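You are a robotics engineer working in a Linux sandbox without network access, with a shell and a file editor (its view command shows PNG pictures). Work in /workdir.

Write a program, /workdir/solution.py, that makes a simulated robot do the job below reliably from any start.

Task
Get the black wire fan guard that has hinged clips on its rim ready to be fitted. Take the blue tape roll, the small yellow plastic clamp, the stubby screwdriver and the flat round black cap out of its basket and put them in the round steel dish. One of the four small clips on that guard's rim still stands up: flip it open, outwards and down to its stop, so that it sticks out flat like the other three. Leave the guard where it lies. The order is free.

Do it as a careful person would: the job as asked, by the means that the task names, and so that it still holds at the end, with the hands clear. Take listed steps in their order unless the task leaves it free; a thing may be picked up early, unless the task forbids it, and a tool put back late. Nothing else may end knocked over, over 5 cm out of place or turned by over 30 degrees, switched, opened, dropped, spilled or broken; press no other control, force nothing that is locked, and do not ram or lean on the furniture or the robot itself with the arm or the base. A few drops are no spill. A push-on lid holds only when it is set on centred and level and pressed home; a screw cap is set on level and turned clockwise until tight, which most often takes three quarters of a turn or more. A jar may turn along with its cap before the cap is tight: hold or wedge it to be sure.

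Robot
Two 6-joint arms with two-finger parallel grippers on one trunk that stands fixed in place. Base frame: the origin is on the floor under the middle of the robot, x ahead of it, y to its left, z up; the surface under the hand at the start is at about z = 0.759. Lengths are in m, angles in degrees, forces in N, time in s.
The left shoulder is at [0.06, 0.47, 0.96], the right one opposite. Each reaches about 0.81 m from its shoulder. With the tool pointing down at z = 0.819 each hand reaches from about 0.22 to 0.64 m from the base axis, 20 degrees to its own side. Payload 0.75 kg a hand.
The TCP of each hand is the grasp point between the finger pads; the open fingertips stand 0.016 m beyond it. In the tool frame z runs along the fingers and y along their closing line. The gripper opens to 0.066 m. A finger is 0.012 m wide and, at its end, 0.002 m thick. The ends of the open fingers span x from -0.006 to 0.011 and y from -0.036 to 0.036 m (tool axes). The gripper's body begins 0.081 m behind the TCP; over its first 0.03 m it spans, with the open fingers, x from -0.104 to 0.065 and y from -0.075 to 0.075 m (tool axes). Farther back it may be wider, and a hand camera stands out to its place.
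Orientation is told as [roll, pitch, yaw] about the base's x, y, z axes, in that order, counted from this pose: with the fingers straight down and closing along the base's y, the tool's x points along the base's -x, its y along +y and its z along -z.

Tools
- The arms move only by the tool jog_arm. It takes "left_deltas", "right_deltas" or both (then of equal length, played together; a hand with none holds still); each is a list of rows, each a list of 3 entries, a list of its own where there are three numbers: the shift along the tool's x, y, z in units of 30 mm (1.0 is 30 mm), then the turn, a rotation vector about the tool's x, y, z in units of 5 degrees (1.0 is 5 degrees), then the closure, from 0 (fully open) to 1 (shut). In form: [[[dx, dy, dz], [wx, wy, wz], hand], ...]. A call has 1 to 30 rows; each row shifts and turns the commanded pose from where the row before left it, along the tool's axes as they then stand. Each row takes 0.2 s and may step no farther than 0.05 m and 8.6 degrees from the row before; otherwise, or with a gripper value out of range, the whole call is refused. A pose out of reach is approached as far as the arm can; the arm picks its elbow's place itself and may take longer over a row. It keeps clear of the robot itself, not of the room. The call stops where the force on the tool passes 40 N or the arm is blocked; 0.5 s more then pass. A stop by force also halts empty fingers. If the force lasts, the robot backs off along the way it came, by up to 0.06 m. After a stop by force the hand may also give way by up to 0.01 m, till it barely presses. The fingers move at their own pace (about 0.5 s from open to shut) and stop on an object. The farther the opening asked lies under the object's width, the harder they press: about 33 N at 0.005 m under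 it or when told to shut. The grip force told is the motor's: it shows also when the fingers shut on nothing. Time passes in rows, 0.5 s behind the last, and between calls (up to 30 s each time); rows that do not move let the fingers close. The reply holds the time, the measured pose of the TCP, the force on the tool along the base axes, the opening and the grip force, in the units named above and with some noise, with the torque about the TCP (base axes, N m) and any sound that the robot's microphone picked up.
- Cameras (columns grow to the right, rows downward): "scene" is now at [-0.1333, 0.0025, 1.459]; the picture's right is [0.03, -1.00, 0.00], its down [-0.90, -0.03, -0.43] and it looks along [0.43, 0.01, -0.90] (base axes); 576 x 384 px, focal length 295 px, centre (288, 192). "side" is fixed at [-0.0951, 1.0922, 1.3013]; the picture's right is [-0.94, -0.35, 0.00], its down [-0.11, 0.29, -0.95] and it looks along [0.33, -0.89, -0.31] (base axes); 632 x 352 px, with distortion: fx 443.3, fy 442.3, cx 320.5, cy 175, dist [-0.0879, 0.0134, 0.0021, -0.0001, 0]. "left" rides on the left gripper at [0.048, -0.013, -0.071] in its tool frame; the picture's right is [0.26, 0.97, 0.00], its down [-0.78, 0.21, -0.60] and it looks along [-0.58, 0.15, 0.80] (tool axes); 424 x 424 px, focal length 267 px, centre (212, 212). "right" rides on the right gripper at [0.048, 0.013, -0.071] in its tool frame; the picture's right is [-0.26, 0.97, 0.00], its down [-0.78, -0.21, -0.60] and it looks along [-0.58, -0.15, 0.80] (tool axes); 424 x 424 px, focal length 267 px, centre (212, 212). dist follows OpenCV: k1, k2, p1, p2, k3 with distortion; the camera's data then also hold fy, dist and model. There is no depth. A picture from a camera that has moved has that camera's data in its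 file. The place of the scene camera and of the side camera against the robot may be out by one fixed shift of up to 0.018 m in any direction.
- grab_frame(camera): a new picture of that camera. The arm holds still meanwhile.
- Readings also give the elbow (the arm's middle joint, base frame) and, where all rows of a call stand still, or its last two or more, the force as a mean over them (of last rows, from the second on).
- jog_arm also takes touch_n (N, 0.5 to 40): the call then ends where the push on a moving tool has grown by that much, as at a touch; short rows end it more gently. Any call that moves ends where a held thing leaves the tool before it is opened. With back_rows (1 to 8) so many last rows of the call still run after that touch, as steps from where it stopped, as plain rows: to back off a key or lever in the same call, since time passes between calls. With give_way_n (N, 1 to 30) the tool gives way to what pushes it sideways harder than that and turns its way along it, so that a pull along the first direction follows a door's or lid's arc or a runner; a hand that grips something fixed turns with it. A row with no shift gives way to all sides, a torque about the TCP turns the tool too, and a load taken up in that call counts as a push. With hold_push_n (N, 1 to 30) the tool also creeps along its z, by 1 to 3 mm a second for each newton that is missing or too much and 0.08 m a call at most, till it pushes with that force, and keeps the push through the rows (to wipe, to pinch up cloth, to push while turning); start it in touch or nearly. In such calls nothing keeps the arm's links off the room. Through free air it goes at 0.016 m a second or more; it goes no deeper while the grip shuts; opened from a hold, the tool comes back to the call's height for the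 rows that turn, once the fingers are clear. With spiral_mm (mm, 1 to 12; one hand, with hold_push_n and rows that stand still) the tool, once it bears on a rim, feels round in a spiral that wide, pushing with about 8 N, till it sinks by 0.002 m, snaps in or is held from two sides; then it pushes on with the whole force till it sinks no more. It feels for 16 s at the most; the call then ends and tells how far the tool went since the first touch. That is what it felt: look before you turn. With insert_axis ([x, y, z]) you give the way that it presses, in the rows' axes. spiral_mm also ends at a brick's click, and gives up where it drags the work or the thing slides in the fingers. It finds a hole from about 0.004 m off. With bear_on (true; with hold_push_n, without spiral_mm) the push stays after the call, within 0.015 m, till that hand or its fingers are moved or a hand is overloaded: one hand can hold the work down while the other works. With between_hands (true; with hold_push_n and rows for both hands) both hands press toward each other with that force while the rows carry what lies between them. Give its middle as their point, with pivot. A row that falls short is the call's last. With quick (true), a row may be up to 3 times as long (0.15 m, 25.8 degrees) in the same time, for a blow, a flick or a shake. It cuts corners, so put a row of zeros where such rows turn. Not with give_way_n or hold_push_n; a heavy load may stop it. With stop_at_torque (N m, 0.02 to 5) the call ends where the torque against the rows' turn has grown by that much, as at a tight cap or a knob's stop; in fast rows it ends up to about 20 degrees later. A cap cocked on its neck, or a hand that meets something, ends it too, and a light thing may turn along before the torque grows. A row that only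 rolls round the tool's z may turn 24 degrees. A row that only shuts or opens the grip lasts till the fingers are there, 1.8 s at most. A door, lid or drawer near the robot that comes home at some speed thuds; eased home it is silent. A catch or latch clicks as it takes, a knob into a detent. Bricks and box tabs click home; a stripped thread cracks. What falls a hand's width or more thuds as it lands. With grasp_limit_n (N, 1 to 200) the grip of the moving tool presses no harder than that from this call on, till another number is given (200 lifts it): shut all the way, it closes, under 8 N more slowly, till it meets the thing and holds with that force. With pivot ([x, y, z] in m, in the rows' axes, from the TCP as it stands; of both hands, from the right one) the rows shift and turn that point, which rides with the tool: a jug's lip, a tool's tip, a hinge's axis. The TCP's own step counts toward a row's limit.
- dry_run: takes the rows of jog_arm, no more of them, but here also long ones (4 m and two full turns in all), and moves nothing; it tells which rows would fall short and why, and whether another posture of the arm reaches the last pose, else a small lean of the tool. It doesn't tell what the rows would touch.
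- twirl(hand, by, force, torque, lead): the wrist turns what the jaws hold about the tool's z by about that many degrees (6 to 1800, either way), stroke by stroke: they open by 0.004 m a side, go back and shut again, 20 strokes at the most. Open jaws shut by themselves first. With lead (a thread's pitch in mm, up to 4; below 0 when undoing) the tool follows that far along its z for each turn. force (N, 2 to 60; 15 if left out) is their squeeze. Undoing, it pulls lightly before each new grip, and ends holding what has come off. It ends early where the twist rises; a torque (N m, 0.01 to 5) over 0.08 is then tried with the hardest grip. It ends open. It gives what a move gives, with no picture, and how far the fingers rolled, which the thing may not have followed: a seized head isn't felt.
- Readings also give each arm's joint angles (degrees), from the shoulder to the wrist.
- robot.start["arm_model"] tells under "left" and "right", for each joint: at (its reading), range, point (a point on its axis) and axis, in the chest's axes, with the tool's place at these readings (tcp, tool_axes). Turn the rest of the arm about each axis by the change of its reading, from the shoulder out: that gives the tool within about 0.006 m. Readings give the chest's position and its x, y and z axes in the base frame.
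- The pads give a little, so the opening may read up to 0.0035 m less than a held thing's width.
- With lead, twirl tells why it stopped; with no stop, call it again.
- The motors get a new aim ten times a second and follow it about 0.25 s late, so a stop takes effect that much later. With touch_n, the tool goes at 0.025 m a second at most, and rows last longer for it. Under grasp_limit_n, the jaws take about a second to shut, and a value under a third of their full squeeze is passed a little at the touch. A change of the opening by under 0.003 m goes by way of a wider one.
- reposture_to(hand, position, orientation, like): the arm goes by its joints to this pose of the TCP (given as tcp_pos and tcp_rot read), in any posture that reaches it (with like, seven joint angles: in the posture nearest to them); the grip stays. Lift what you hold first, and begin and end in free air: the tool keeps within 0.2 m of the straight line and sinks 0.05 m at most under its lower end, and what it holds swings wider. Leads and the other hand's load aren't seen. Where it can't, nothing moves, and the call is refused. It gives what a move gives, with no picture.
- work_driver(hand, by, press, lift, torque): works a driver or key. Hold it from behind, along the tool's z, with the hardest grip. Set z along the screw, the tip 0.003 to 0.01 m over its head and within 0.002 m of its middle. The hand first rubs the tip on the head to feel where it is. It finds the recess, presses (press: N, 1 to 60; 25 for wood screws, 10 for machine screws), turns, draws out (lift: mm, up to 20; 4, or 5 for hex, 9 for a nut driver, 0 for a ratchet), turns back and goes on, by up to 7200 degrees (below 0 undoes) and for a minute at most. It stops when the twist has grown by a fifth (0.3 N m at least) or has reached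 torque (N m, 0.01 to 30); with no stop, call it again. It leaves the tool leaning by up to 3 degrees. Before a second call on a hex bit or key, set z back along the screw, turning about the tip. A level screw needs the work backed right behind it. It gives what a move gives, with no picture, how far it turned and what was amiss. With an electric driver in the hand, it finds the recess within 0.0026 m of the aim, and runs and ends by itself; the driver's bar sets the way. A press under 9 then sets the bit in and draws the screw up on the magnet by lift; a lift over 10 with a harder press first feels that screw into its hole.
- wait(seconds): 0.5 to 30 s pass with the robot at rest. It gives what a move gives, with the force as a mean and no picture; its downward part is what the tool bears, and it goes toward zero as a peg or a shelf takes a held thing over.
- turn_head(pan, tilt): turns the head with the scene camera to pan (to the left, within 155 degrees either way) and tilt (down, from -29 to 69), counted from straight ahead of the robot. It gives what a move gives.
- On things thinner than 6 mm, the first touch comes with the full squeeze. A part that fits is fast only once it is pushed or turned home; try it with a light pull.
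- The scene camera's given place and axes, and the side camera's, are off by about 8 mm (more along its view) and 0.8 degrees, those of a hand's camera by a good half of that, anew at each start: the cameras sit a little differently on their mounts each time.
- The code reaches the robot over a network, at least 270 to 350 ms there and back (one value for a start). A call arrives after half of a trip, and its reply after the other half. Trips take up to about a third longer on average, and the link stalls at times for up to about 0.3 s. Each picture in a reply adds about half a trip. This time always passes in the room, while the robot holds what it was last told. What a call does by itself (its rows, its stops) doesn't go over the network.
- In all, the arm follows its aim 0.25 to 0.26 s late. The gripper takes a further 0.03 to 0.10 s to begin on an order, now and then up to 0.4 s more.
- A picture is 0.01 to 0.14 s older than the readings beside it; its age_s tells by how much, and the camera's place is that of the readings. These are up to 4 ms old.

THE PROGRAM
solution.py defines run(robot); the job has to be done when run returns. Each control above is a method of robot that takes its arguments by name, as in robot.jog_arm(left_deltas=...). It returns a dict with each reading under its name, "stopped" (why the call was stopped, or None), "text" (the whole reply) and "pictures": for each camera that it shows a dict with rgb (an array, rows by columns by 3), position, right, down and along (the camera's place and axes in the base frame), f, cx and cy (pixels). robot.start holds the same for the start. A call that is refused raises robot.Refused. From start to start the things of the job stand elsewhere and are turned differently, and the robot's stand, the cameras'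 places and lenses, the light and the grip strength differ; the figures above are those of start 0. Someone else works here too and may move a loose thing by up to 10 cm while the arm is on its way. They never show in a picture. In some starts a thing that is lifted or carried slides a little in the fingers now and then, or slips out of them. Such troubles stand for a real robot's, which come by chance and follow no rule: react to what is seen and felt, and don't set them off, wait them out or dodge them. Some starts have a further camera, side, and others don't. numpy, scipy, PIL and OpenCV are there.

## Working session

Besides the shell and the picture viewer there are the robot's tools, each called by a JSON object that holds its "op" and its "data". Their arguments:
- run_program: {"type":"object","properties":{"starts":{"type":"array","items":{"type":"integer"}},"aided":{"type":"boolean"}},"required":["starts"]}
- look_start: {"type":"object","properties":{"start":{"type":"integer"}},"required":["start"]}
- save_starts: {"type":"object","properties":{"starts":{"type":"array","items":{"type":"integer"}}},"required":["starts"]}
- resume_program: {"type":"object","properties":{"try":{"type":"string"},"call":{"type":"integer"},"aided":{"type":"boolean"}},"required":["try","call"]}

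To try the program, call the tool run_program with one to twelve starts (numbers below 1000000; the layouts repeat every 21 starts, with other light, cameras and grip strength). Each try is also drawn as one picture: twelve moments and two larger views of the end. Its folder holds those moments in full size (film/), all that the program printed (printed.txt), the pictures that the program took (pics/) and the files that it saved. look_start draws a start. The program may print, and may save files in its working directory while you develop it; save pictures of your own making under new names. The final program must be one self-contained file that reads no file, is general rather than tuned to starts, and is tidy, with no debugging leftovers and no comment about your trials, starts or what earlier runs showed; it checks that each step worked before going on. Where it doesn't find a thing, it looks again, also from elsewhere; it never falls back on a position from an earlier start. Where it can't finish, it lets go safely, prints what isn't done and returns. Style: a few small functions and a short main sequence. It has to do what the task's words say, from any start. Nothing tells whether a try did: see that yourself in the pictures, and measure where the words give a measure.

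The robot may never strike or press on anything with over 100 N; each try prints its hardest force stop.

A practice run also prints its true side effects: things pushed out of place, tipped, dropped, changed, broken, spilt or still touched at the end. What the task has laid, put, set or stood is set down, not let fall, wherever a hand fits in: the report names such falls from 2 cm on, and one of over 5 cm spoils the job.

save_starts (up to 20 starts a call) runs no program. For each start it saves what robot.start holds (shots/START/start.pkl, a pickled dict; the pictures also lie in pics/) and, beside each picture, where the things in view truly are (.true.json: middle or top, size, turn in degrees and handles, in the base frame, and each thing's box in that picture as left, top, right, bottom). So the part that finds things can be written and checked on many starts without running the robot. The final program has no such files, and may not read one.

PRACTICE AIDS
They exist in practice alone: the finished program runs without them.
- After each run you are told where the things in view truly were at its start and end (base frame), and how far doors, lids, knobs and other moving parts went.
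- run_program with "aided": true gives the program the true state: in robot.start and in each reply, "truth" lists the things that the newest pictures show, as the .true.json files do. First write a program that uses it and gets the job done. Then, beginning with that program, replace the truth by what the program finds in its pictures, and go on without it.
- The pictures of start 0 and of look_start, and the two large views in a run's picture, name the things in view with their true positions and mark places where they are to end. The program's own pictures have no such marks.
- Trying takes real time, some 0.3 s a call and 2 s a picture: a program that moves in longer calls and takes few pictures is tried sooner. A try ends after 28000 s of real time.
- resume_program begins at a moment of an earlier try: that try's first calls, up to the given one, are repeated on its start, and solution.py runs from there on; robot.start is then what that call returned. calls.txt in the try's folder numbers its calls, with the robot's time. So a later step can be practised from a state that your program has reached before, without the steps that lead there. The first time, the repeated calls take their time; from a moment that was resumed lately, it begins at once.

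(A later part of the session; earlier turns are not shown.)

```bash
cd /workdir && cat src/f_job.py src/dev.py
```

```text
# ---------------------------------------------------------------- the job

def raised(pose, z):
    return np.r_[pose[:2], z, pose[3:]]


def clip_arc(guard, angle, yaw, lean):
    """Poses that lead the fingertips round a clip's hinge, from inside the rim to below its outside."""
    swings = np.radians([-45, -20, 5, 30, 55, 80, 100])
    place = guard + (RIM_R + 0.02 * np.sin(swings))[:, None] * heading(angle)
    return at(place, RIM_Z + 0.02 * np.cos(swings) + 0.004 * np.sin(lean), yaw, lean)


class Job:
    def __init__(self, robot):
        self.robot, self.bench = robot, Bench()
        self.arms = [Arm(robot, side) for side in ("left", "right")]
        self.clip_is_open, self.clip_failures = False, 0
        self.taken_at = self.last_place = None

    @property
    def level(self):
        """A height at which the fingertips and what they hold pass over everything in the way."""
        return RIM_Z + (0.024 if self.clip_is_open else 0.05)

    def travel(self, arm, goal):
        """Go to a pose, on a way that bends back from clutter but keeps a load over the bench."""
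        start, goal, detours = arm.pose(), arm.unwound(goal), np.arange(6)
        vias = (start + goal) / 2 - np.outer(detours, [0.03, 0, 0, 0, 0])
        paths = np.concatenate([np.linspace(start, vias, 8), np.linspace(vias, goal, 8)])
        cost = arm.strain(paths) + self.bench.crowding(paths)
        cost += arm.holds() * shortfall(self.bench.look_up(self.bench.to_edge, paths), 0.03, 0.01)
        arm.move([vias[np.argmin(cost.mean(0) + 0.15 * detours)], goal])

    def park(self, arm):
        if apart(arm.pose(), arm.home) > 0.04:
            if self.bench.guard is None:
                arm.move([arm.home])
            else:
                self.travel(arm, arm.home)

    def use(self, arm):
        """Get the other arm out of the way and have this one calibrated."""
        for other in self.arms:
            if other is not arm:
                self.park(other)
        if not arm.calibrated:
            self.calibrate(arm)
        return arm

    def nearest(self, place):
        return self.use(min(self.arms, key=lambda arm: apart(arm.shoulder, place)))

    def overlook(self, arm, target, z, swing=0.0):
        """Look at a place from this height, from as close as the arm gets."""
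        yaw, backs = bearing(target[:2] - arm.shoulder[:2]) + swing, 0.3 * (z - RIM_Z) + np.arange(40) * 0.01
        poses = at(target[:2] - backs[:, None] * heading(yaw), z, yaw, 0.0)
        self.travel(arm, poses[np.argmin(arm.strain(poses) + self.bench.crowding(poses) + 20 * backs)])
        return arm.look()

    def calibrate(self, arm):
        guard = self.bench.guard
        far = apart(arm.shoulder, guard) > REACH
        views = [self.overlook(arm, guard, z - 0.04 * far, swing / (1 + far)) for z, swing in ((0.96, -0.5), (0.94, 0.5))]
        calibrate_lens(arm, views)
        seen = max((spot_guard(view, guard, 0.08) for view in views), key=lambda found: found[1])[0]
        error = arm.error + np.r_[0, 0, guard - seen, 0]
        for doubt in (0.03, 0.03):
            error, agree = fit_rings(views, guard, error, [doubt, doubt, 0.05, 0.05, 0.005])
        if agree < 80:
            raise Trouble(f"the {arm.side} hand's camera does not make out the guard")
        arm.error, arm.calibrated, arm.guard_views = error, True, views

    def survey(self):
        """Find the guard, the dish and every thing anew."""
        bench, stored, dish = self.bench, self.bench.stored(), self.bench.dish
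        for arm in self.arms:
            self.park(arm)
            arm.calibrated = False
        for pan, tilt in ((0, 58), (25, 58), (-25, 58), (0, 45)):
            self.robot.turn_head(pan=pan, tilt=tilt)
            if bench.chart(View(self.robot.grab_frame(camera="scene")["pictures"]["scene"])):
                break
        else:
            raise Trouble("the guard and the dish are not in sight")
        for thing in bench.things:
            thing.spot = thing.spot + at(bench.dish - dish, 0.0) if thing in stored else None
        self.inspect_dish()
        self.search()

    def inspect_dish(self, latest=None):
        """Look into the dish and note where it is and what lies in it."""
        bench = self.bench
        view = self.overlook(self.nearest(bench.dish), bench.dish, 0.9)
        dish, score = spot_dish(view, bench.dish, 0.04, 0.001)
        if score < 0.2:
            raise Trouble("the dish is not where it was")
        bench.move_dish(dish)
        for thing in bench.things:
            if thing.spot is None:
                thing.spot = thing.seek(view, at(dish, 0.0), DISH_FLOOR_R, bench)
            elif bench.in_dish(thing.spot):
                spot = thing.seek(view, thing.spot, 0.02, bench, 0.4)
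                thing.spot = thing.spot if spot is None and thing is not latest else spot

    def views_around(self):
        """Views of the basket, then of where a thing was last handled, then of the bench farther out."""
        bench = self.bench
        for view in self.nearest(bench.guard).guard_views:
            yield view, bench.guard
        last = (bench.guard + bench.dish) / 2 if self.last_place is None else self.last_place[:2]
        for target in (last, bench.guard, bench.dish, *(last + [0, side] for side in (0.15, -0.15, 0.35, -0.35))):
            for swing in (0.6, -0.6):
                yield self.overlook(self.nearest(target), target, 0.93, swing), target

    def search(self):
        for view, target in self.views_around():
            for thing in self.bench.things:
                if thing.spot is None:
                    thing.spot = thing.seek(view, at(target, 0.0), 0.16, self.bench)
            if all(thing.spot is not None for thing in self.bench.things):
                return

    def check_clip(self, arm, angle, yaw, lean):
        """Look closely at a clip from along the rim; tells whether it lies flat, and its exact angle."""
        guard = self.bench.guard
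        self.travel(arm, at(guard + RIM_R * heading(angle) - (0.015 + 0.05 * lean) * heading(yaw), RIM_Z + 0.055, yaw, lean))
        view = arm.look()
        error, agree = fit_rings([view], guard, arm.error, [0.005, 0.005, 0.01, 0.01, 0.001])
        angle, swing, mark = measure_clip(view, guard, angle)
        if agree < 30 or mark < 0.15:
            raise Trouble("the clip is not where it was")
        arm.error = error
        return swing >= 90, angle

    def push_clip(self, arm, angle, yaw, lean):
        """Push a clip outward and down with the shut fingers."""
        path = clip_arc(self.bench.guard, angle, yaw, lean)
        arm.opening = 0.0
        arm.move([raised(path[0], self.level), path[0] + 0.02 * RISE])
        arm.move([path[0] + 0.003 * RISE], step=0.01)
        arm.move(path[1:], step=0.004, free=False)
        arm.lift(self.level)
        arm.opening = OPEN

    def open_clip(self):
        """Find the clip that stands up and flip it open."""
        guard = self.bench.guard
        self.clip_failures += 1
        for angle in self.bench.clips:
            costs = {(arm, angle + np.pi / 2 + flip, lean): arm.strain(clip_arc(guard, angle, angle + np.pi / 2 + flip, lean)).max()
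                     for arm in self.arms for flip, lean in GRIPS}
            arm, yaw, lean = min(costs, key=costs.get)
            if costs[arm, yaw, lean] > 10:
                continue
            is_flat, angle = self.check_clip(self.use(arm), angle, yaw, lean)
            if not is_flat:
                self.push_clip(arm, angle, yaw, lean)
                if not self.check_clip(arm, angle, yaw, lean)[0]:
                    raise Trouble("the clip does not lie flat")
                break
        self.clip_is_open = True

    def locate(self, arm, thing, spot, grip):
        """Take a close look at a thing; tells whether it lies about where it was thought to."""
        pose = self.bench.hold(thing, spot, *grip)
        self.travel(arm, raised(pose - 0.03 * pose[4] * np.r_[2 * heading(pose[3]), 0, 0, 0], self.level + 0.004))
        thing.spot, self.last_place = thing.seek(arm.look(), spot, 0.05, self.bench), spot
        if thing.spot is None:
            raise Trouble(f"the {thing.name} is not where it was")
        return apart(thing.discs(thing.spot), thing.discs(spot)).max() < 0.012

    def take(self, arm, thing, grip):
        self.taken_at = self.bench.hold(thing, thing.spot, *grip)
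        arm.opening = min(thing.width + APPROACH, OPEN)
        if arm.lower(self.taken_at, 0.012 * thing.is_thin) > 0.009:
            raise Trouble(f"the fingers do not get down beside the {thing.name}")
        arm.grip(0.0)
        if arm.holds():
            arm.lift(self.level + 0.006 * (not thing.is_thin))
        if not arm.holds():
            raise Trouble(f"the {thing.name} is not in the fingers")

    def put(self, arm, thing, spot, grip):
        bench = self.bench
        self.travel(arm, raised(bench.hold(thing, spot, *grip), self.level + 0.006 * (not thing.is_thin)))
        if bench.in_dish(spot):
            dish, score = spot_dish(arm.look(), bench.dish, 0.02, 0.001)
            if score < 0.15:
                raise Trouble("the dish is not where it was")
            spot = spot + at(dish - bench.dish, 0.0)
            bench.move_dish(dish)
        left = arm.lower(bench.hold(thing, spot, *grip), 0.012)
        if not arm.holds():
            raise Trouble(f"the {thing.name} has slipped out")
        if left > min(0.016 + 0.004 * thing.failures, 0.03):
            raise Trouble(f"the {thing.name} does not get down")
        self.let_go(arm)
        thing.spot = spot

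    def let_go(self, arm):
        arm.grip(arm.gap + LET_GO)
        arm.lift(self.level + 0.004)
        arm.opening = OPEN

    def advance(self, thing):
        """Bring a thing into the dish, or to where the next leg of its way begins."""
        arm, grip, start, goal = self.bench.plan(thing, self.arms)
        try:
            if self.locate(self.use(arm), thing, start, grip):
                self.take(arm, thing, grip)
                self.put(arm, thing, goal, grip)
        except Trouble:
            thing.failures += 1
            self.last_place = arm.pose()
            raise
        if self.bench.in_dish(thing.spot):
            self.inspect_dish(thing)
            if thing.spot is None:
                thing.failures += 1
                raise Trouble(f"the {thing.name} is not to be seen in the dish")

    def free_hands(self):
        """Put back what a hand still holds, and raise the hands."""
        for arm in self.arms:
            if arm.holds():
                arm.lift(self.level + 0.006)
                self.travel(arm, raised(self.taken_at, self.level + 0.006))
                arm.lower(self.taken_at, 0.012)
            if arm.opening < OPEN or arm.pose()[2] < self.level - 0.01:
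                self.let_go(arm)

    def step(self):
        """Do the next piece of work; tells whether there was any."""
        waiting = [thing for thing in self.bench.things
                   if thing.spot is not None and not self.bench.in_dish(thing.spot) and thing.failures < 8]
        if not self.clip_is_open and self.clip_failures < 4:
            self.open_clip()
        elif waiting:
            self.advance(waiting[0])
        else:
            return False
        return True

    def undone(self):
        left = [f"the {thing.name} is not in the dish" for thing in self.bench.things if thing not in self.bench.stored()]
        return left + ["the clip is not open"] * (not self.clip_is_open)


def attempt(robot, *steps):
    """Run steps till one goes wrong; tells whether none did."""
    try:
        for step in steps:
            step()
    except (Trouble, robot.Refused) as trouble:
        print("Trouble:", trouble)
        return False
    return True


def run(robot):
    job = Job(robot)

    def work():
        for _ in range(30):
            if not job.step():
                return

    for _ in range(14):
        if attempt(robot, job.free_hands, job.survey, work):
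            break
    attempt(robot, job.free_hands, lambda: [job.park(arm) for arm in job.arms])
    print("Not done: " + "; ".join(job.undone()) if job.undone() else "Done.")


# ---- development only
import pickle as _pk, inspect as _insp, traceback as _tb
NAMES = dict(zip(("stubby screwdriver", "black cap", "tape roll", "yellow clamp"), ('stubby screwdriver', 'base cap', 'insulating tape', 'plain yoke clamp')))
class Rec:
    def __init__(s, robot):
        s._r = robot; s.start = robot.start; s.Refused = robot.Refused; s.log = []; s.last = robot.start; s.truth = {}
        s.f = open('dev.txt', 'w'); s.n = 0; s._t(robot.start)
    def _t(s, r):
        for t in r.get('truth', []): s.truth[t['name']] = dict(t, n=s.n)
    def __getattr__(s, name):
        fn = getattr(s._r, name)
        def call(**kw):
            r = fn(**kw); s.n += 1; s._t(r)
            if name == 'grab_frame':
                B = JOB[0].bench
                s.log.append(dict(n=s.n, pic=r['pictures'], truth=dict(s.truth), extra=EXTRA(), why=[f.function for f in _insp.stack(0)[1:8] if not f.function.startswith(('_', 'wrapped'))],
                                  guard=B.guard, dish=B.dish, spots={t.name: t.spot for t in B.things}))
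            elif 'time_s' in r: s.last = r
            if r.get('stopped'): say('STOPPED', r['stopped'], '|', r['text'][:200].replace('\n', ';'))
            for line in r['text'].split('\n'):
                if 'sound' in line or 'heard' in line: say('SOUND', line)
            return r
        return call
    def save(s):
        _pk.dump(dict(start=s.start, log=s.log), open('log.pkl', 'wb')); s.f.flush()
REC = None; JOB = []
def EXTRA(): return {a.side: dict(error=a.error.copy(), lens=a.lens.copy(), joints=a.joints.copy(), gap=a.gap) for a in JOB[0].arms}
def _fmt(x):
    if isinstance(x, np.ndarray): return np.array2string(x, precision=4, suppress_small=True, max_line_width=200)
    if isinstance(x, (float, np.floating)): return round(float(x), 4)
    if isinstance(x, (tuple, list)): return '(' + ' '.join(str(_fmt(y)) for y in x) + ')'
    return getattr(x, 'name', None) or getattr(x, 'side', None) or (x if isinstance(x, (str, int, bool, np.bool_, dict)) or x is None else '.')
def say(*a): print(f'[{REC.n} {REC.last["time_s"]:.0f}s]', *map(_fmt, a), file=REC.f, flush=True)
def tr(name):
    t = REC.truth.get(NAMES.get(name, name), {}); return {k: t[k] for k in ('centre', 'yaw', 'tilt', 'now', 'n') if k in t}
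def _hook(owner, name, after):
    fn = owner[name] if isinstance(owner, dict) else getattr(owner, name)
    def wrapped(*a, **k):
        r = fn(*a, **k); after(r, *a, **k); return r
    owner.__setitem__(name, wrapped) if isinstance(owner, dict) else setattr(owner, name, wrapped)
_hook(Job, '__init__', lambda r, s, robot: JOB.append(s))
def _mv(r, s, path, **k):
    e = s.pose() - s.unwound(path[-1]); say('      mv', s.side[0], path[-1].round(3), 'err', (e[:3] * 1e3).round(1), np.degrees(e[3:]).round(1), 'gap', s.gap, 'F', REC.last[s.side + '_ft_force'], 'elb', int(np.degrees(s.joints[2])))
_hook(Arm, 'move', _mv)
_hook(Arm, 'lower', lambda r, s, *a: say('   lower', s, round(r * 1e3, 1)))
_hook(Arm, 'grip', lambda r, s, o: say('   grip', s, o, s.gap))
_hook(Thing, 'seek', lambda r, s, v, near, half, *b: say('  seek', s, near, half, '->', r, s.score, tr(s.name)))
_hook(Bench, 'plan', lambda r, s, t, arms: say('PLAN', t, r, s.debug))
_hook(Bench, 'chart', lambda r, s, v: say('CHART', r, s.scores, s.guard, s.dish, tr('rear fan guard'), tr('steel parts dish')))
_hook(Job, 'calibrate', lambda r, s, a: say('CAL', a, a.lens + TIP, np.degrees(a.error[:2]), a.error[2:]))
_hook(Job, 'open_clip', lambda r, s: say('CLIP', tr('left front guard clip'), tr('rear fan guard')))
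_hook(globals(), 'fit_rings', lambda r, v, c, b, d: say('  rings', r[1], (r[0] - b) * 1e3))
_hook(globals(), 'find_clips', lambda r, *a: say('  clips', np.degrees(r)))
_hook(globals(), 'measure_clip', lambda r, *a: say('  mark', np.degrees(r[0]), int(r[1]), r[2], tr('left front guard clip')))
_hook(globals(), 'spot_dish', lambda r, v, near, *a: say('  dish', r, (r[0] - near) * 1e3, tr('steel parts dish')))
_print = print
def print(*a, **k):
    _print(*a, **k)
    if 'file' not in k: say('PRINT', *map(str, a))
_run = run
def run(robot):
    global REC
    REC = Rec(robot)
    try: _run(REC)
    finally: REC.save()
```

```bash
cd /workdir && cat tools/show.sh tools/track.py tools/pics.py tools/evalseek.py tools/bench.py tools/plansim.py; ls runs; ls runs/008_start0
```

```text
#!/bin/bash
# show.sh run from to  : compact log
awk -v a=${2:-0} -v b=${3:-9999} '{n=$1; gsub(/\[/,"",n); if(n+0>=a && n+0<=b) print}' runs/$1/dev.txt | sed -E "s/'(centre|yaw|tilt|now|n)': //g; s/ +/ /g" | cut -c1-${W:-200}
"""track.py run... : print changes of the true state between pictures"""
import sys,pickle,numpy as np
K={'rear fan guard':'guard','steel parts dish':'dish','base cap':'cap','plain yoke clamp':'clamp','stubby screwdriver':'driver','insulating tape':'tape','left front guard clip':'clip'}
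for run in sys.argv[2:]:
    D=pickle.load(open(f'/workdir/runs/{run}/log.pkl','rb')); last={}; print('==',run)
    for e in D['log']:
        out=[]
        for k,s in K.items():
            if sys.argv[1]!='all' and s not in sys.argv[1].split(','): continue
            t=e['truth'].get(k)
            if not t: continue
            v=np.r_[np.array(t['centre'])*1e3,t.get('yaw',t.get('now')),t.get('tilt',0)]
            if s in last and (np.abs(v-last[s])>[2.5,2.5,2.5,2.5,4]).any(): out.append(f'{s} {v.round().astype(int).tolist()} d{(v-last[s]).round().astype(int).tolist()}'); last[s]=v
            last.setdefault(s,v)
        if out: print(e['n'],e['why'][1],e['why'][2],'|',' | '.join(out))
"""pics.py cols scale run:n,n run:n ...  -> /tmp/a.png"""
import sys; sys.path.insert(0,'/workdir/tools')
from replay import *
S=module(); ims=[];lab=[]
for spec in sys.argv[3:]:
    run,ns=spec.split(':'); ns=list(map(int,ns.split(',')))
    V={e['n']:(e,c,v) for e,c,v in views(S,'/workdir/runs/'+run) if e['n'] in ns}
    for n in ns:
        e,c,v=V[n]; im=v.whole.copy()
        if c!='scene': m=np.isnan(v.rgb[...,0]); im[m]=0.7*im[m]+[60,0,0]
        ims.append(im); lab.append(f'{run} {n} {c}')
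sheet(ims,int(sys.argv[1]),'/tmp/a.png',lab,float(sys.argv[2]))
import sys; sys.path.insert(0,'/workdir/tools')
from bench import *
from collections import defaultdict
S=module(); np.set_printoptions(precision=2,suppress=True,linewidth=220)
exec(open(sys.argv[1]).read()) if sys.argv[1]!='-' else None
which=list(map(int,sys.argv[2])); runs=sorted(sum((glob.glob(f'/workdir/runs/{p}') for p in sys.argv[3:]),[]))
TRUE=defaultdict(list); FALSE=defaultdict(list); OFF=defaultdict(list); seen=set()
for run,e,why,v,B,tr in cases(S,runs):
    key=(run,why,v.arm.side,tuple((v.tip*50).round()),tuple(np.round([x[:2]*50 for x in tr.values()]).ravel()))
    if key in seen: continue
    seen.add(key)
    centre,half=(B.dish,0.064) if why=='inspect_dish' else (v.tip[:2],0.06) if why=='locate' else (B.guard,0.16)
    for i in which:
        t=B.things[i]; near=tr[t.name]; ctx='dish' if B.in_dish(near) else 'basket' if S.apart(near,B.guard)<0.13 else 'bench'
        tag=(run.split('_')[0]+'/'+run.split('start')[1],e['n'])
        if S.apart(near,centre)<(0.02 if why=='locate' else half):
            col=v.sample(v.project(S.at(near[:2]+0.6*t.radii[0]*S.heading(S.angles(12)),B.floor(near)+t.height)[None]))
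            covered=i<2 and any(B.in_dish(tr[o.name]) and B.in_dish(near) for o in B.things[2:])
            if np.isfinite(col).all() and not covered:
                sp,sc=t.match(v,near,0.025,np.linspace(-0.2,0.2,5),0.0008,B); TRUE[t.name[-6:],ctx,why[:3]].append((round(sc,2),tag))
                d=sp[:2]-near[:2]
                if why=='inspect_dish': OFF[t.name].append(np.r_[d@S.heading(near[2]),d@S.heading(near[2]+np.pi/2)]*1e3)
                if i==2: FALSE['flip',ctx].append((round(t.match(v,near+[0,0,np.pi],0.025,np.linspace(-0.2,0.2,5),0.0008,B)[1]-sc,2),tag))
        B.open_space=lambda p: (S.apart(p,near)>0.035)*1.0
        r=t.seek(v,S.at(centre,0.0),half,B); FALSE[t.name[-6:],why[:3]].append((round(t.score,2),tag))
        B.open_space=lambda p: np.ones(p.shape[:-1])
f=lambda L:' '.join(f'{s:.2f}@{a}:{n}' for s,(a,n) in L)
for k in sorted(TRUE): L=sorted(TRUE[k]); print('T',*k,len(L),'med',L[len(L)//2][0],'low',f(L[:3]))
for k in sorted(FALSE): L=sorted(FALSE[k])[::-1]; print('F',*k,len(L),'med',L[len(L)//2][0],'high',f(L[:3]))
for k in OFF: print(k,np.median(OFF[k],0),np.std(OFF[k],0))
"""collect: cases of (view, thing name, true spot in the map) from logs; cached in /tmp/cases.pkl"""
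import sys,pickle,glob; sys.path.insert(0,'/workdir/tools')
from replay import *
NAMES=dict(zip(("stubby screwdriver","black cap","tape roll","yellow clamp"),('stubby screwdriver','base cap','insulating tape','plain yoke clamp')))
def cases(S,runs,whys=('locate','inspect_dish','calibrate','views_around')):
    for run in runs:
        VV=list(views(S,run)); B=S.Bench(); B.open_space=lambda p: np.ones(p.shape[:-1])
        for i,(e,c,v) in enumerate(VV):
            why=next((w for w in e['why'] if w in whys),None)
            if c=='scene' or why is None: continue
            if why=='calibrate':
                nx=next((x for x,_,_ in VV[i+1:] if 'calibrate' not in x['why']),None)
                if nx is None: continue
                v.arm.lens=nx['extra'][c]['lens']; v.arm.error=nx['extra'][c]['error']; v.hide_fingers()
            T=e['truth']; off=e['guard']-T['rear fan guard']['centre'][:2]
            B.guard=e['guard']; B.dish=np.array(T['steel parts dish']['centre'][:2])+off
            if why=='inspect_dish': B.dish=S.spot_dish(v,e['dish'],0.04,0.001)[0]; off=B.dish-T['steel parts dish']['centre'][:2]
            tr={}
            for name,k in NAMES.items():
                t=T[k]; y=np.radians(t['yaw']); tr[name]=np.r_[np.array(t['centre'][:2])+off-(0.0235*S.heading(y) if 'screw' in name else 0),y]
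            yield run.split('/')[-1],e,why,v,B,tr
import sys,time; sys.path.insert(0,'/workdir/tools')
from replay import *
from common import *
S=module(); np.set_printoptions(precision=3,suppress=True,linewidth=200)
NAMES=dict(zip(("stubby screwdriver","black cap","tape roll","yellow clamp"),('stubby screwdriver','base cap','insulating tape','plain yoke clamp')))
ims=[];lab=[]
for s in map(int,sys.argv[2:]):
    st=load(s); T=truth(s); v=S.View(st['pictures']['scene']); B=S.Bench(); t0=time.time(); ok=B.chart(v)
    g0=np.array(T['rear fan guard']['centre'][:2]); d0=np.array(T['steel parts dish']['centre'][:2])
    print(s,ok,np.round(B.scores,2),g0,d0,((B.guard-g0)*1e3).round(),((B.dish-d0-B.guard+g0)*1e3).round(),round(time.time()-t0,1))
    if sys.argv[1]=='chart': continue
    arms=[S.Arm(Fake(st),k) for k in ('left','right')]
    for a in arms: a.error[2:4]=B.guard-g0
    for t in B.things:
        k=T[NAMES[t.name]]; y=np.radians(k['yaw']); t.spot=np.r_[np.array(k['centre'][:2])+B.guard-g0-(0.0235*S.heading(y) if 'screw' in t.name else 0),y]
    mid=(B.guard+B.dish)/2+[0,-0.02]; c=0.0011
    p,col=v.plan(mid,S.TABLE,0.24,c); im=np.nan_to_num(col*200).clip(0,255).astype(np.uint8).copy()
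    im[np.abs(B.open_space(p))<0.006]=(255,0,0); im[np.abs(B.look_up(B.to_edge,p)-0.005)<0.002]=(0,160,0)
    px=lambda q: tuple(int(x) for x in ((q[:2]-p[0,0])/c)[::-1])
    cv2.circle(im,px(B.dish),int(S.DISH_FLOOR_R/c),(255,255,255),1)
    for t in B.things:
        for leg in range(3):
            t0=time.time(); arm,grip,a,b=B.plan(t,arms); t.spot=b
            pa,pb=B.hold(t,a,*grip),B.hold(t,b,*grip)
            el=[int(np.degrees(arm.inverse(q[:3]+[0,0,0.07],S.attitude(*q[3:]),arm.joints,arm.error)[0][2])) for q in (pa,pb)]
            gap=0.002-0.0015*np.log(np.expm1(B.tightness(S.at(t.discs(b),B.floor(b)+t.under),t.radii,b,B.neighbours(t))/4))
            print('   ',t.name[-6:],arm.side[0],'lean',grip[1],'yaw',np.degrees(S.wrap(np.array([pa[3],pb[3]]))).round(),'dish' if B.in_dish(b) else b[:2],'cost',np.round(B.debug,1),'gap',round(gap*1e3,1),'body',round(B.open_space(S.carried(pb,S.BODY)).min(),3),'elbow',el,round(time.time()-t0,1))
            colr=(255,0,255) if arm.side=='left' else (0,255,255)
            for q,r in zip(t.discs(b),t.radii): cv2.circle(im,px(q),int(r/c),colr,1)
            f=S.carried(pb,np.array([[0,-t.width/2-0.006,0],[0,t.width/2+0.006,0]])); cv2.line(im,px(f[0]),px(f[1]),(255,255,0),1)
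            if B.in_dish(b): break
    ims.append(im[::-1,::-1]); lab.append(s)
if ims: sheet(ims,4,'/tmp/a.png',lab)
003_start0
004_start0
004_start1
004_start6
005_start0
006_start1
006_start2
006_start3
007_start0
008_start0
008_start12
008_start18
008_start2
008_start6
008_start8
009_start12
calls.txt
dev.txt
film
film.png
log.pkl
pics
printed.txt
solution.py
```

View /workdir/start0/pics/000_scene.png

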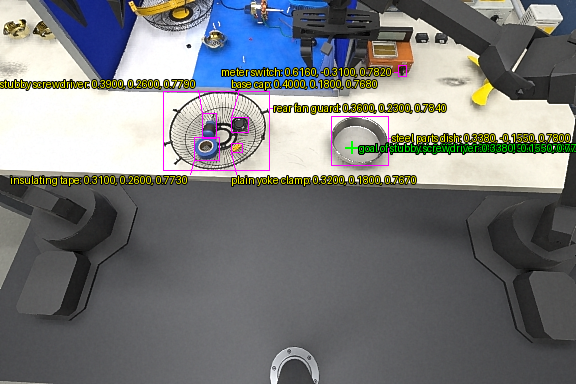

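```bash
cd /workdir && export OMP_NUM_THREADS=1 && cat tools/lowers.py && python3 tools/lowers.py '008_start*' | cut -c1-220 | head -90
```

```text
import sys,re,glob
for p in sys.argv[1:]:
  for run in sorted(glob.glob(f'/workdir/runs/{p}')):
    seq=[]; what=''
    for l in open(run+'/dev.txt'):
        m=re.match(r'\[(\d+) .*mv (\w) \[(.*?)\] err \[(.*?)\] .*gap ([\d.]+) F \((.*?)\) elb (\d+)',l)
        if m:
            g=list(map(float,m[3].split())); e=list(map(float,m[4].split())); F=list(map(float,m[6].split()))
            if seq and (abs(seq[-1][0][0]-g[0])+abs(seq[-1][0][1]-g[1])>0.0011): seq=[]
            seq.append((g,e,F,m[7],m[2],m[1]))
        elif 'PLAN' in l: what=l.split('PLAN')[1].split()[1][:5]
        elif ' lower ' in l:
            print(run[-2:],seq[-1][5],seq[-1][4],what,'ln',seq[-1][0][4],'el',seq[-1][3],'|',' '.join(f'{g[2]*1e3:.0f}:{e[2]:+.1f}/{F[2]:.0f}' for g,e,F,*_ in seq[-7:] if g[2]<0.822),'=>',l.split()[-1]); seq=[]
t0 31 l cap ln 0.0 el 97 | 800:+1.0/6 786:+0.2/5 774:+0.5/6 764:+2.2/8 758:+5.9/14 764:+2.1/-5 => -0.1
t0 39 l cap ln 0.0 el 67 | 795:+0.3/5 781:-0.3/5 769:-0.7/4 759:+4.0/7 763:-0.3/-4 => 4.0
t0 52 r cap ln 0.0 el 57 | 795:-3.9/5 781:-2.4/5 769:-1.1/5 759:+3.0/12 753:+8.9/17 762:+0.2/-4 => 2.9
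t0 61 r cap ln 0.0 el 104 | 809:+2.1/6 795:+1.1/7 783:+1.5/5 773:+4.3/16 777:+0.1/3 => 4.3
t0 74 l clamp ln 0.4 el 130 | 803:-0.5/6 789:-0.7/6 777:-0.9/6 767:+1.3/8 761:+6.3/16 767:+0.8/-9 => 0.3
t0 84 l clamp ln 0.4 el 55 | 811:+1.0/-1 797:-2.8/5 785:-3.8/5 775:+2.9/8 769:+8.9/13 778:+0.2/-4 => 2.9
t0 96 l screw ln 0.0 el 117 | 807:+0.5/7 793:+0.9/7 781:+0.4/8 771:+0.2/6 => 0.2
t0 105 l screw ln 0.0 el 68 | 803:-0.4/6 789:-0.2/5 777:-0.1/4 767:+1.0/10 761:+6.4/15 767:+0.6/-6 => 0.4
t0 116 r screw ln 0.0 el 57 | 803:+0.3/6 789:+0.3/7 777:+0.4/6 767:-0.9/5 => -0.9
t0 125 r screw ln 0.0 el 95 | 817:+1.6/5 803:+0.4/5 791:+0.1/6 781:+4.0/12 785:+0.2/-8 => 4.0
t0 136 l roll ln 0.0 el 126 | 809:-1.3/7 795:-0.3/6 783:-0.9/6 773:-0.2/7 => -0.2
t0 145 l roll ln 0.0 el 67 | 803:+1.1/5 789:-1.1/4 777:-0.8/6 767:+2.8/9 761:+8.4/15 769:+0.5/-4 => 2.4
t0 156 r roll ln 0.0 el 58 | 803:+1.8/3 789:+1.7/6 777:-1.0/5 767:+1.2/6 => 1.2
t0 165 r roll ln 0.0 el 107 | 817:+0.2/5 803:+0.6/6 791:+1.3/6 781:+7.9/15 789:+0.8/-9 => 7.9
12 31 l cap ln 0.0 el 81 | 800:+1.3/5 786:-0.3/7 774:-1.7/5 764:+1.9/8 758:+7.4/16 765:+2.5/-4 => 1.4
12 38 l cap ln 0.0 el 60 | 795:+4.9/11 781:+1.9/9 769:+13.5/22 782:+0.3/4 => 23.5
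12 45 l cap ln 0.0 el 81 | 800:+1.8/6 786:+0.9/6 774:+2.3/9 764:+6.7/14 771:+0.9/-5 => 6.7
12 69 l cap ln 0.2 el 87 | 801:+0.3/4 787:+0.3/6 775:+0.4/5 765:+3.4/9 759:+7.6/13 767:+1.7/-6 => 1.6
12 77 l cap ln 0.2 el 56 | 810:-4.1/-4 796:+2.6/5 784:+3.7/5 788:-1.8/-6 => 13.7
12 88 l clamp ln 0.4 el 118 | 802:-1.3/5 788:-0.2/7 776:+0.7/7 766:+3.5/11 770:+0.9/-11 => 3.5
12 97 l clamp ln 0.4 el 54 | 811:-1.0/3 797:-1.4/6 785:-0.7/5 775:+6.4/9 781:-0.4/-5 => 6.4
12 107 l screw ln 0.2 el 111 | 807:-0.8/4 793:+0.7/6 781:+0.5/6 771:+0.1/6 => 0.1
12 131 l screw ln 0.2 el 112 | 807:-0.1/4 793:+0.1/6 781:-0.1/6 771:-0.1/6 => -0.1
12 155 l screw ln 0.2 el 113 | 807:-0.4/5 793:+1.0/6 781:-0.1/6 771:+1.0/7 => 1.0
12 180 l roll ln 0.4 el 132 | 809:+0.1/6 795:+0.1/7 783:-0.6/7 773:+0.0/7 => 0.0
12 189 l roll ln 0.4 el 59 | 817:-4.1/-4 803:+2.5/6 791:+2.3/5 781:+9.0/9 790:-0.1/2 => 9.0
18 31 l cap ln 0.0 el 58 | 801:+0.4/3 787:+0.8/5 775:-2.5/4 765:+2.5/6 759:+6.4/11 765:+0.6/6 => 0.4
18 40 l cap ln 0.0 el 66 | 800:+0.8/6 786:+0.1/5 774:+0.6/5 764:+1.7/6 758:+6.9/11 765:+0.0/5 => 0.9
18 51 r cap ln 0.4 el 51 | 803:-3.2/2 789:-1.5/5 777:+0.6/6 767:+1.7/6 761:+6.9/8 768:-0.0/-5 => 0.9
18 61 r cap ln 0.4 el 90 | 811:+3.1/6 797:+1.3/6 785:+0.1/6 775:+2.2/7 769:+7.9/13 777:+0.5/-7 => 1.9
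18 74 l clamp ln 0.2 el 91 | 802:-0.9/3 788:+0.4/5 776:-0.0/5 766:+1.8/6 760:+6.4/10 766:+2.2/-8 => 0.4
18 84 l clamp ln 0.2 el 46 | 810:+2.3/4 796:-2.9/6 784:-3.3/4 774:+1.9/11 768:+8.1/15 776:-0.1/3 => 2.1
18 96 l screw ln 0.0 el 88 | 807:-0.9/4 793:+0.5/5 781:+0.6/5 771:+0.5/6 => 0.5
18 105 l screw ln 0.0 el 76 | 809:+0.6/5 795:-0.3/6 783:-0.4/4 773:+0.4/5 767:+3.7/10 770:+0.2/-5 => -2.3
18 118 r screw ln 0.4 el 59 | 809:+4.0/1 795:+1.2/5 783:-0.5/6 773:+0.1/5 => 0.1
18 127 r screw ln 0.4 el 83 | 817:+3.9/4 803:-0.2/5 791:-0.6/5 781:+4.8/9 786:+0.5/-5 => 4.8
18 138 l roll ln 0.4 el 119 | 809:-1.5/4 795:-0.3/7 783:-0.8/6 773:-0.5/5 => -0.5
18 147 l roll ln 0.4 el 44 | 817:-1.5/3 803:-1.2/3 791:+0.1/4 781:+5.4/8 786:-0.0/-7 => 5.4
t2 46 l cap ln 0.0 el 72 | 801:-0.1/4 787:-0.9/5 775:+0.3/5 765:+3.9/7 769:-0.2/-4 => 3.9
t2 55 l cap ln 0.0 el 52 | 795:-0.9/4 781:+0.6/4 769:-2.0/4 759:+3.4/11 753:+9.7/12 763:+0.1/4 => 3.7
t2 67 r cap ln 0.4 el 90 | 797:-1.0/5 783:+0.6/5 771:+0.7/5 761:+5.6/14 767:-0.2/-7 => 5.6
t2 76 r cap ln 0.4 el 74 | 811:+0.3/5 797:+0.8/5 785:+1.2/6 775:+10.4/13 785:-0.2/-8 => 10.4
t2 89 l clamp ln 0.0 el 89 | 801:-0.5/5 787:-1.1/6 775:-1.2/5 765:+2.6/10 759:+7.9/15 767:+1.0/-6 => 1.9
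t2 114 l clamp ln 0.4 el 92 | 804:-0.3/4 790:-0.1/5 778:-0.9/4 768:+2.5/6 762:+6.5/9 768:+0.4/-9 => 0.5
t2 122 l clamp ln 0.4 el 69 | 797:-0.8/5 783:+0.9/5 771:-0.2/5 761:+3.5/7 764:+0.0/-5 => 3.5
t2 134 r clamp ln 0.0 el 63 | 795:+3.3/6 781:-1.1/4 769:+1.1/6 759:+4.8/9 764:-0.1/-5 => 4.8
t2 143 r clamp ln 0.0 el 77 | 809:+1.9/2 795:-1.4/5 783:+0.4/5 773:+4.6/11 778:-0.0/-4 => 4.6
t2 154 l screw ln 0.0 el 97 | 807:-0.2/3 793:-1.0/5 781:+1.2/5 771:-0.9/6 => -0.9
t2 178 l screw ln 0.0 el 97 | 807:+0.5/6 793:-0.4/6 781:-0.4/6 771:-0.9/5 => -0.9
t2 188 l screw ln 0.0 el 55 | 803:-0.7/5 789:-0.8/5 777:+0.1/3 767:+0.9/4 761:+2.5/4 755:+7.2/11 762:+0.8/2 => -4.8
t2 199 r screw ln 0.0 el 66 | 803:+1.1/5 789:-1.1/5 777:-0.0/5 767:-0.5/5 => -0.5
t2 208 r screw ln 0.0 el 59 | 817:+0.8/4 803:-0.1/4 791:+0.9/4 781:+5.4/8 786:+0.3/-8 => 5.4
t2 219 l roll ln 0.0 el 107 | 809:-0.8/6 795:-0.4/5 783:+0.6/6 773:+0.2/7 => 0.2
t2 228 l roll ln 0.0 el 55 | 803:-1.8/4 789:+0.5/4 777:+1.1/5 767:+0.8/5 761:+6.3/9 767:-0.1/-6 => 0.3
t2 239 r roll ln 0.2 el 79 | 803:+0.1/3 789:+1.2/5 777:+0.8/4 767:+1.4/5 => 1.4
t2 248 r roll ln 0.2 el 79 | 817:+0.5/5 803:+0.3/5 791:+0.3/5 781:+6.5/10 788:-0.4/2 => 6.5
t6 102 r cap ln 0.4 el 101 | 803:-1.1/5 789:+1.7/5 777:+1.6/6 767:+3.9/9 770:-0.2/4 => 3.9
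t6 111 r cap ln 0.4 el 130 | 811:-1.3/8 797:+0.1/7 785:-0.2/7 775:+5.3/15 780:+0.4/-11 => 5.3
t6 123 r clamp ln 0.0 el 97 | 801:-0.4/6 787:-0.4/6 775:-0.2/6 765:+0.6/8 759:+6.2/16 765:+0.6/-7 => 0.2
t6 132 r clamp ln 0.0 el 127 | 809:+0.2/8 795:+0.8/7 783:+1.1/8 773:+4.0/14 777:-0.1/3 => 4.0
t6 142 r screw ln 0.0 el 67 | 807:-1.2/4 793:-2.7/5 781:-1.3/3 771:-0.5/6 => -0.5
t6 161 r screw ln 0.0 el 68 | 807:-1.7/5 793:-1.2/6 781:-2.1/5 771:-0.9/5 => -0.9
t6 171 r screw ln 0.0 el 123 | 817:-0.5/6 803:+1.2/6 791:+0.9/5 781:+0.3/7 775:+5.9/20 781:+0.5/2 => -0.1
t6 181 r roll ln 0.0 el 78 | 807:-1.6/6 793:-0.4/5 781:-0.8/5 771:-0.9/5 => -0.9
t6 190 r roll ln 0.0 el 121 | 817:-0.7/5 803:-0.5/6 791:-0.0/6 781:+4.2/9 785:+1.6/-9 => 4.2
t8 78 r cap ln 0.4 el 52 | 803:-2.6/3 789:+1.1/5 777:+4.4/5 781:-0.9/-8 => 14.4
t8 102 r cap ln 0.4 el 52 | 802:-2.5/2 788:-2.3/4 776:+0.4/5 766:+4.3/7 771:+0.1/3 => 4.3
t8 111 r cap ln 0.4 el 118 | 811:-1.1/6 797:-1.0/5 785:+0.3/7 775:+4.5/9 779:+3.6/-7 => 4.5
t8 124 l clamp ln 0.2 el 98 | 801:-1.6/4 787:+0.5/6 775:+1.3/5 765:+0.9/5 759:+5.1/13 764:+1.8/-8 => -0.9
t8 133 l clamp ln 0.2 el 60 | 796:+0.6/6 782:-1.0/5 770:-1.9/5 760:+1.9/9 754:+7.6/12 762:+0.3/-6 => 1.6
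t8 144 r clamp ln 0.0 el 89 | 795:-1.2/4 781:-0.3/5 769:-0.2/6 759:-0.0/5 753:+4.5/14 757:+0.6/-7 => -1.5
t8 154 r clamp ln 0.0 el 76 | 809:-0.9/4 795:+1.0/5 783:-1.2/4 773:+0.8/5 767:+4.9/12 772:+0.7/-7 => -1.1
t8 165 l screw ln 0.2 el 106 | 807:+2.0/6 793:-2.0/6 781:-2.0/5 771:-1.4/5 => -1.4
t8 174 l screw ln 0.2 el 61 | 803:-1.0/4 789:+1.1/6 777:+0.2/4 767:-1.0/5 761:+4.5/11 766:+0.3/-6 => -1.5
t8 188 l screw ln 0.4 el 73 | 803:-4.1/4 789:-1.4/4 777:+0.3/5 767:+1.0/6 => 1.0
t8 198 l screw ln 0.4 el 70 | 809:-0.3/5 795:+0.3/5 783:+0.9/4 773:+1.1/4 767:+2.0/4 761:+4.7/7 766:+1.0/-5 => -7.3
t8 209 r screw ln 0.2 el 48 | 809:-0.1/1 795:-4.7/3 783:-3.2/4 773:-0.8/4 => -0.8
t8 219 r screw ln 0.2 el 77 | 817:+2.7/4 803:-0.3/5 791:+1.6/7 781:+1.2/11 775:+6.7/17 782:+0.4/3 => 0.7
t8 230 l roll ln 0.0 el 105 | 810:-0.9/4 796:+0.3/5 784:+1.2/5 774:+1.4/5 => 1.4
t8 239 l roll ln 0.0 el 82 | 810:+1.5/5 796:-0.6/5 784:-0.7/6 774:+1.2/9 768:+6.4/15 775:+0.5/4 => 0.4
t8 248 r roll ln 0.2 el 54 | 810:-2.6/2 796:-0.7/5 784:-0.1/5 774:-1.5/5 => -1.5
t8 257 r roll ln 0.2 el 102 | 817:-2.0/5 803:+0.7/5 791:-1.1/5 781:+7.4/11 788:+0.1/-0 => 7.4
```

```bash
cd /workdir && cat runs/008_start0/printed.txt; head -30 runs/008_start0/calls.txt | cut -c1-200; tools/show.sh 008_start0 0 45
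```

```text
Done.
1 2.3 s jog_arm
2 6.6 s jog_arm
3 7.9 s turn_head
4 8.3 s grab_frame
5 14.2 s jog_arm
6 14.6 s grab_frame
7 16.6 s jog_arm
8 16.9 s grab_frame
9 20.0 s jog_arm
10 20.3 s grab_frame
11 24.4 s jog_arm
12 27.4 s jog_arm
13 27.7 s grab_frame
14 30.5 s jog_arm
15 30.8 s grab_frame
16 34.5 s jog_arm
17 34.8 s grab_frame
18 36.6 s jog_arm
19 38.0 s jog_arm
20 42.2 s jog_arm
21 44.1 s jog_arm
22 45.6 s jog_arm
23 45.9 s grab_frame
24 50.3 s jog_arm
25 50.6 s grab_frame
26 52.4 s jog_arm
27 54.0 s jog_arm
28 55.7 s jog_arm
29 57.1 s jog_arm
30 58.6 s jog_arm
[1 2s] mv l [0.28 0.52 0.979 0. 0. ] err [0.1 0. 1.6] [0. 0.5] gap 0.066 F (12.5 0.9 3.6) elb 125
[2 7s] mv r [ 0.28 -0.52 0.979 0. 0. ] err [-0.2 2.3 -1. ] [0. 0.1] gap 0.066 F (0.6 0.9 7.5) elb 125
[4 8s] dish ([ 0.348 -0.174] 0.6097) [ -2. -174.] {[0.338, -0.155, 0.78], -89.0, 0, 4}
[4 8s] clips [256. 140. 346. 66.]
[4 8s] CHART True (0.6304 0.6097) [0.372 0.212] [ 0.348 -0.174] {[0.36, 0.23, 0.784], 0.0, 0, 4} {[0.338, -0.155, 0.78], -89.0, 0, 4}
[5 14s] mv r [0.23 0.037 0.92 0.892 0. ] err [ -0.6 -2.8 -11.4] [ 0. -0.8] gap 0.066 F (-7.0 -22.6 -2.6) elb 54
[7 17s] mv r [ 0.333 -0.004 0.9 1.392 0. ] err [ 0.6 -1.2 -1.3] [-0.1 -0.2] gap 0.066 F (-13.1 -21.2 -3.0) elb 53
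[8 17s] rings 368 [-7.0538 -5.371 -8.4439 -9.2111 4.8572]
[8 17s] rings 368 [0.0001 0.0743 0.0034 0.0199 0.0262]
[8 17s] CAL right [ 0.0463 0.0133 -0.0644] [-0.4041 -0.3035] [ 0.0176 -0.0212 0.0049]
[9 20s] mv r [ 0.327 -0.195 0.9 0.799 0. ] err [ 0.5 -0.2 1.6] [0.3 0.3] gap 0.066 F (10.4 13.3 -1.2) elb 104
[10 20s] dish ([ 0.358 -0.174] 0.7378) [10. 0.] {[0.338, -0.155, 0.78], -89.0, 0, 10}
[10 20s] seek black cap [ 0.358 -0.174 0. ] 0.064 -> None 0.219 {[0.4, 0.18, 0.768], -90.0, 2, 10}
[10 20s] seek yellow clamp [ 0.358 -0.174 0. ] 0.064 -> None 0.0 {[0.32, 0.18, 0.767], -45.0, 3, 10}
[10 20s] seek stubby screwdriver [ 0.358 -0.174 0. ] 0.064 -> None 0.3594 {[0.39, 0.26, 0.779], 0.0, 0, 10}
[10 20s] seek tape roll [ 0.358 -0.174 0. ] 0.064 -> None 0.0445 {[0.31, 0.26, 0.773], -90.0, 2, 10}
[11 24s] mv r [ 0.28 -0.52 0.979 -0. 0. ] err [-2.4 1.1 0. ] [-0.1 0.8] gap 0.066 F (3.7 1.3 -9.7) elb 130
[12 27s] mv l [ 0.354 0.256 0.96 -1.191 0. ] err [-0.4 -0.6 -2. ] [ 0.3 -0.6] gap 0.066 F (-11.2 8.7 -5.1) elb 101
[14 30s] mv l [ 0.331 0.22 0.94 -0.191 0. ] err [-0.9 2. -1.8] [-0.4 0.1] gap 0.066 F (0.2 0.4 5.5) elb 104
[15 30s] rings 417 [ 13.6417 51.1745 23.8658 -10.324 0.341 ]
[15 30s] rings 417 [ 0.0957 0.3417 0.1376 -0.0634 0.0097]
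[15 30s] CAL left [ 0.0493 -0.0133 -0.0684] [0.7871 2.9517] [ 0.024 -0.0084 0.0004]
[15 30s] seek black cap [0.372 0.212 0. ] 0.16 -> [0.4112 0.162 0. ] 0.7369 {[0.4, 0.18, 0.768], -90.0, 2, 15}
[15 30s] seek yellow clamp [0.372 0.212 0. ] 0.16 -> [0.33 0.1624 5.4478] 0.8605 {[0.32, 0.18, 0.767], -45.0, 3, 15}
[15 30s] seek stubby screwdriver [0.372 0.212 0. ] 0.16 -> [ 0.374 0.2436 -0.05 ] 0.7278 {[0.39, 0.26, 0.779], 0.0, 0, 15}
[15 30s] seek tape roll [0.372 0.212 0. ] 0.16 -> [0.322 0.244 0. ] 0.8057 {[0.31, 0.26, 0.773], -90.0, 2, 15}
[16 34s] mv l [ 0.326 0.089 0.857 -0.244 0. ] err [ 1.8 0.7 -2.7] [ 0.1 -0.1] gap 0.066 F (-6.4 12.0 1.6) elb 92
[17 34s] rings 128 [-16.771 12.153 -4.7799 -7.4988 0.4189]
[17 34s] mark 253.0 0 0.5883 {[0.327, 0.099, 0.815], 0.0, 17}
[18 37s] mv l [0.338 0.101 0.836 6.039 0. ] err [-1.4 -0.7 1. ] [0. 0.1] gap 0.0 F (1.0 -1.9 6.6) elb 95
[19 38s] mv l [0.338 0.101 0.819 6.039 0. ] err [1.3 0.2 1.3] [-0.1 -0.1] gap 0.0 F (0.2 -2.6 5.4) elb 95
[20 42s] mv l [0.328 0.069 0.799 6.039 0. ] err [ 1.8 1. -0.2] [0.2 0.4] gap 0.0 F (2.5 -1.5 6.9) elb 91
[21 44s] mv l [ 0.33 0.07 0.852 -0.24 0.008] err [-0.2 1.3 -2.8] [ 0. -0.2] gap 0.0 F (-0.1 -1.6 -9.2) elb 89
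[22 46s] mv l [ 0.319 0.091 0.857 -0.244 0. ] err [-1.2 0.2 0.5] [0.2 0.4] gap 0.0655 F (10.1 -16.2 -3.6) elb 95
[23 46s] rings 132 [-1.3915 1.9848 -0.6193 0.2663 -0.9756]
[23 46s] mark 255.0 105 0.5598 {[0.324, 0.091, 0.797], 90.0, 23}
[23 46s] CLIP {[0.324, 0.091, 0.797], 90.0, 23} {[0.361, 0.23, 0.784], -1.0, 0, 23}
[23 46s] PLAN black cap (left (0.0 0.0) [0.4112 0.162 4.7124] [ 0.34 -0.006 5.236]) (0.3957 5.538 0.002)
[24 50s] mv l [ 0.411 0.162 0.83 -1.571 0. ] err [ 1.2 -3.7 0.3] [-0.1 0.5] gap 0.0655 F (-12.8 11.2 0.8) elb 93
[25 50s] seek black cap [0.4112 0.162 4.7124] 0.05 -> [0.4064 0.1628 4.7124] 0.6781 {[0.4, 0.179, 0.768], -91.0, 2, 25}
[26 52s] mv l [0.406 0.163 0.8 4.712 0. ] err [-0.9 0.7 1. ] [-0. 0.2] gap 0.0655 F (2.5 -1.8 5.5) elb 97
[27 54s] mv l [0.406 0.163 0.786 4.712 0. ] err [-0.4 0.3 0.2] [ 0.1 -0.1] gap 0.0655 F (0.4 -1.6 5.1) elb 97
[28 56s] mv l [0.406 0.163 0.774 4.712 0. ] err [-0.2 -0.2 0.5] [ 0.1 -0.1] gap 0.0655 F (0.7 -1.1 5.6) elb 97
[29 57s] mv l [0.406 0.163 0.764 4.712 0. ] err [ 0.8 -0.2 2.2] [-0. 0.1] gap 0.0655 F (0.6 -3.4 8.0) elb 97
[30 59s] mv l [0.406 0.163 0.758 4.712 0. ] err [ 1.5 -0.9 5.9] [0.1 0.1] gap 0.0655 F (-1.3 1.3 14.1) elb 97
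[31 60s] mv l [0.406 0.163 0.764 4.712 0. ] err [ 1.6 -0.3 2.1] [-0.1 -0.1] gap 0.0655 F (4.7 -4.7 -4.8) elb 97
[31 60s] lower left -0.1
[32 62s] grip left 0.0 0.0481
[33 64s] mv l [ 0.407 0.163 0.826 -1.578 -0.001] err [ 0.6 0.7 -2.5] [ 0. -0.1] gap 0.0481 F (0.5 -1.1 -10.2) elb 95
[34 66s] mv l [ 0.34 -0.006 0.826 -1.047 0. ] err [ 2.3 0.6 -0.2] [-0.1 -0.1] gap 0.0481 F (-11.1 19.7 -0.2) elb 65
[35 68s] mv l [ 0.34 -0.006 0.795 5.236 0. ] err [-0. 0.9 0.3] [-0.1 -0.2] gap 0.0481 F (2.3 -1.7 5.0) elb 67
[36 70s] mv l [ 0.34 -0.006 0.781 5.236 0. ] err [-1. 0.4 -0.3] [-0.1 -0.2] gap 0.0481 F (1.8 -1.0 5.3) elb 67
[37 71s] mv l [ 0.34 -0.006 0.769 5.236 0. ] err [-0.6 0.6 -0.7] [ 0.3 -0.1] gap 0.0481 F (1.8 -4.0 4.4) elb 68
[38 72s] mv l [ 0.34 -0.006 0.759 5.236 0. ] err [ 0.7 -1.7 4. ] [0.2 0. ] gap 0.0481 F (-7.8 15.1 7.1) elb 67
[39 74s] mv l [ 0.34 -0.006 0.763 5.236 0. ] err [ 0.2 -0.9 -0.3] [0.3 0. ] gap 0.0481 F (11.8 -19.8 -4.2) elb 67
[39 74s] lower left 4.0
[40 75s] grip left 0.0551 0.0551
[41 77s] mv l [ 0.34 -0.006 0.83 -1.042 -0.001] err [-0.4 1.3 -4.7] [ 0. -0.5] gap 0.0551 F (1.0 0.4 -8.8) elb 65
[41 77s] PLAN black cap (right (0.0 0.0) [ 0.34 -0.006 7.3304] [ 0.3771 -0.1992 8.3776]) (0.0418 0.3175 0.2065)
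[42 82s] mv l [0.28 0.52 0.979 0. 0. ] err [-3.4 -3.8 -1.5] [-0.1 0.3] gap 0.066 F (-8.1 -4.3 -6.8) elb 128
[43 87s] mv r [ 0.34 -0.006 0.83 1.047 0. ] err [-0.7 -3.1 -7.1] [-0.2 -0.9] gap 0.066 F (-12.5 -23.6 -0.3) elb 56
[44 87s] seek black cap [ 0.34 -0.006 7.3304] 0.05 -> [ 0.3548 -0.012 7.3304] 0.938 {[0.334, 0.01, 0.763], -60.0, 0, 44}
[44 87s] PLAN black cap (right (3.1416 0.0) [ 0.3548 -0.012 10.472 ] [ 0.3771 -0.1992 5.236 ]) (0.0567 0.3175 0.2065)
[45 90s] mv r [ 0.355 -0.012 0.83 1.047 0. ] err [0.5 1.5 3.5] [0.1 0. ] gap 0.066 F (-6.1 -9.2 -4.7) elb 53
```

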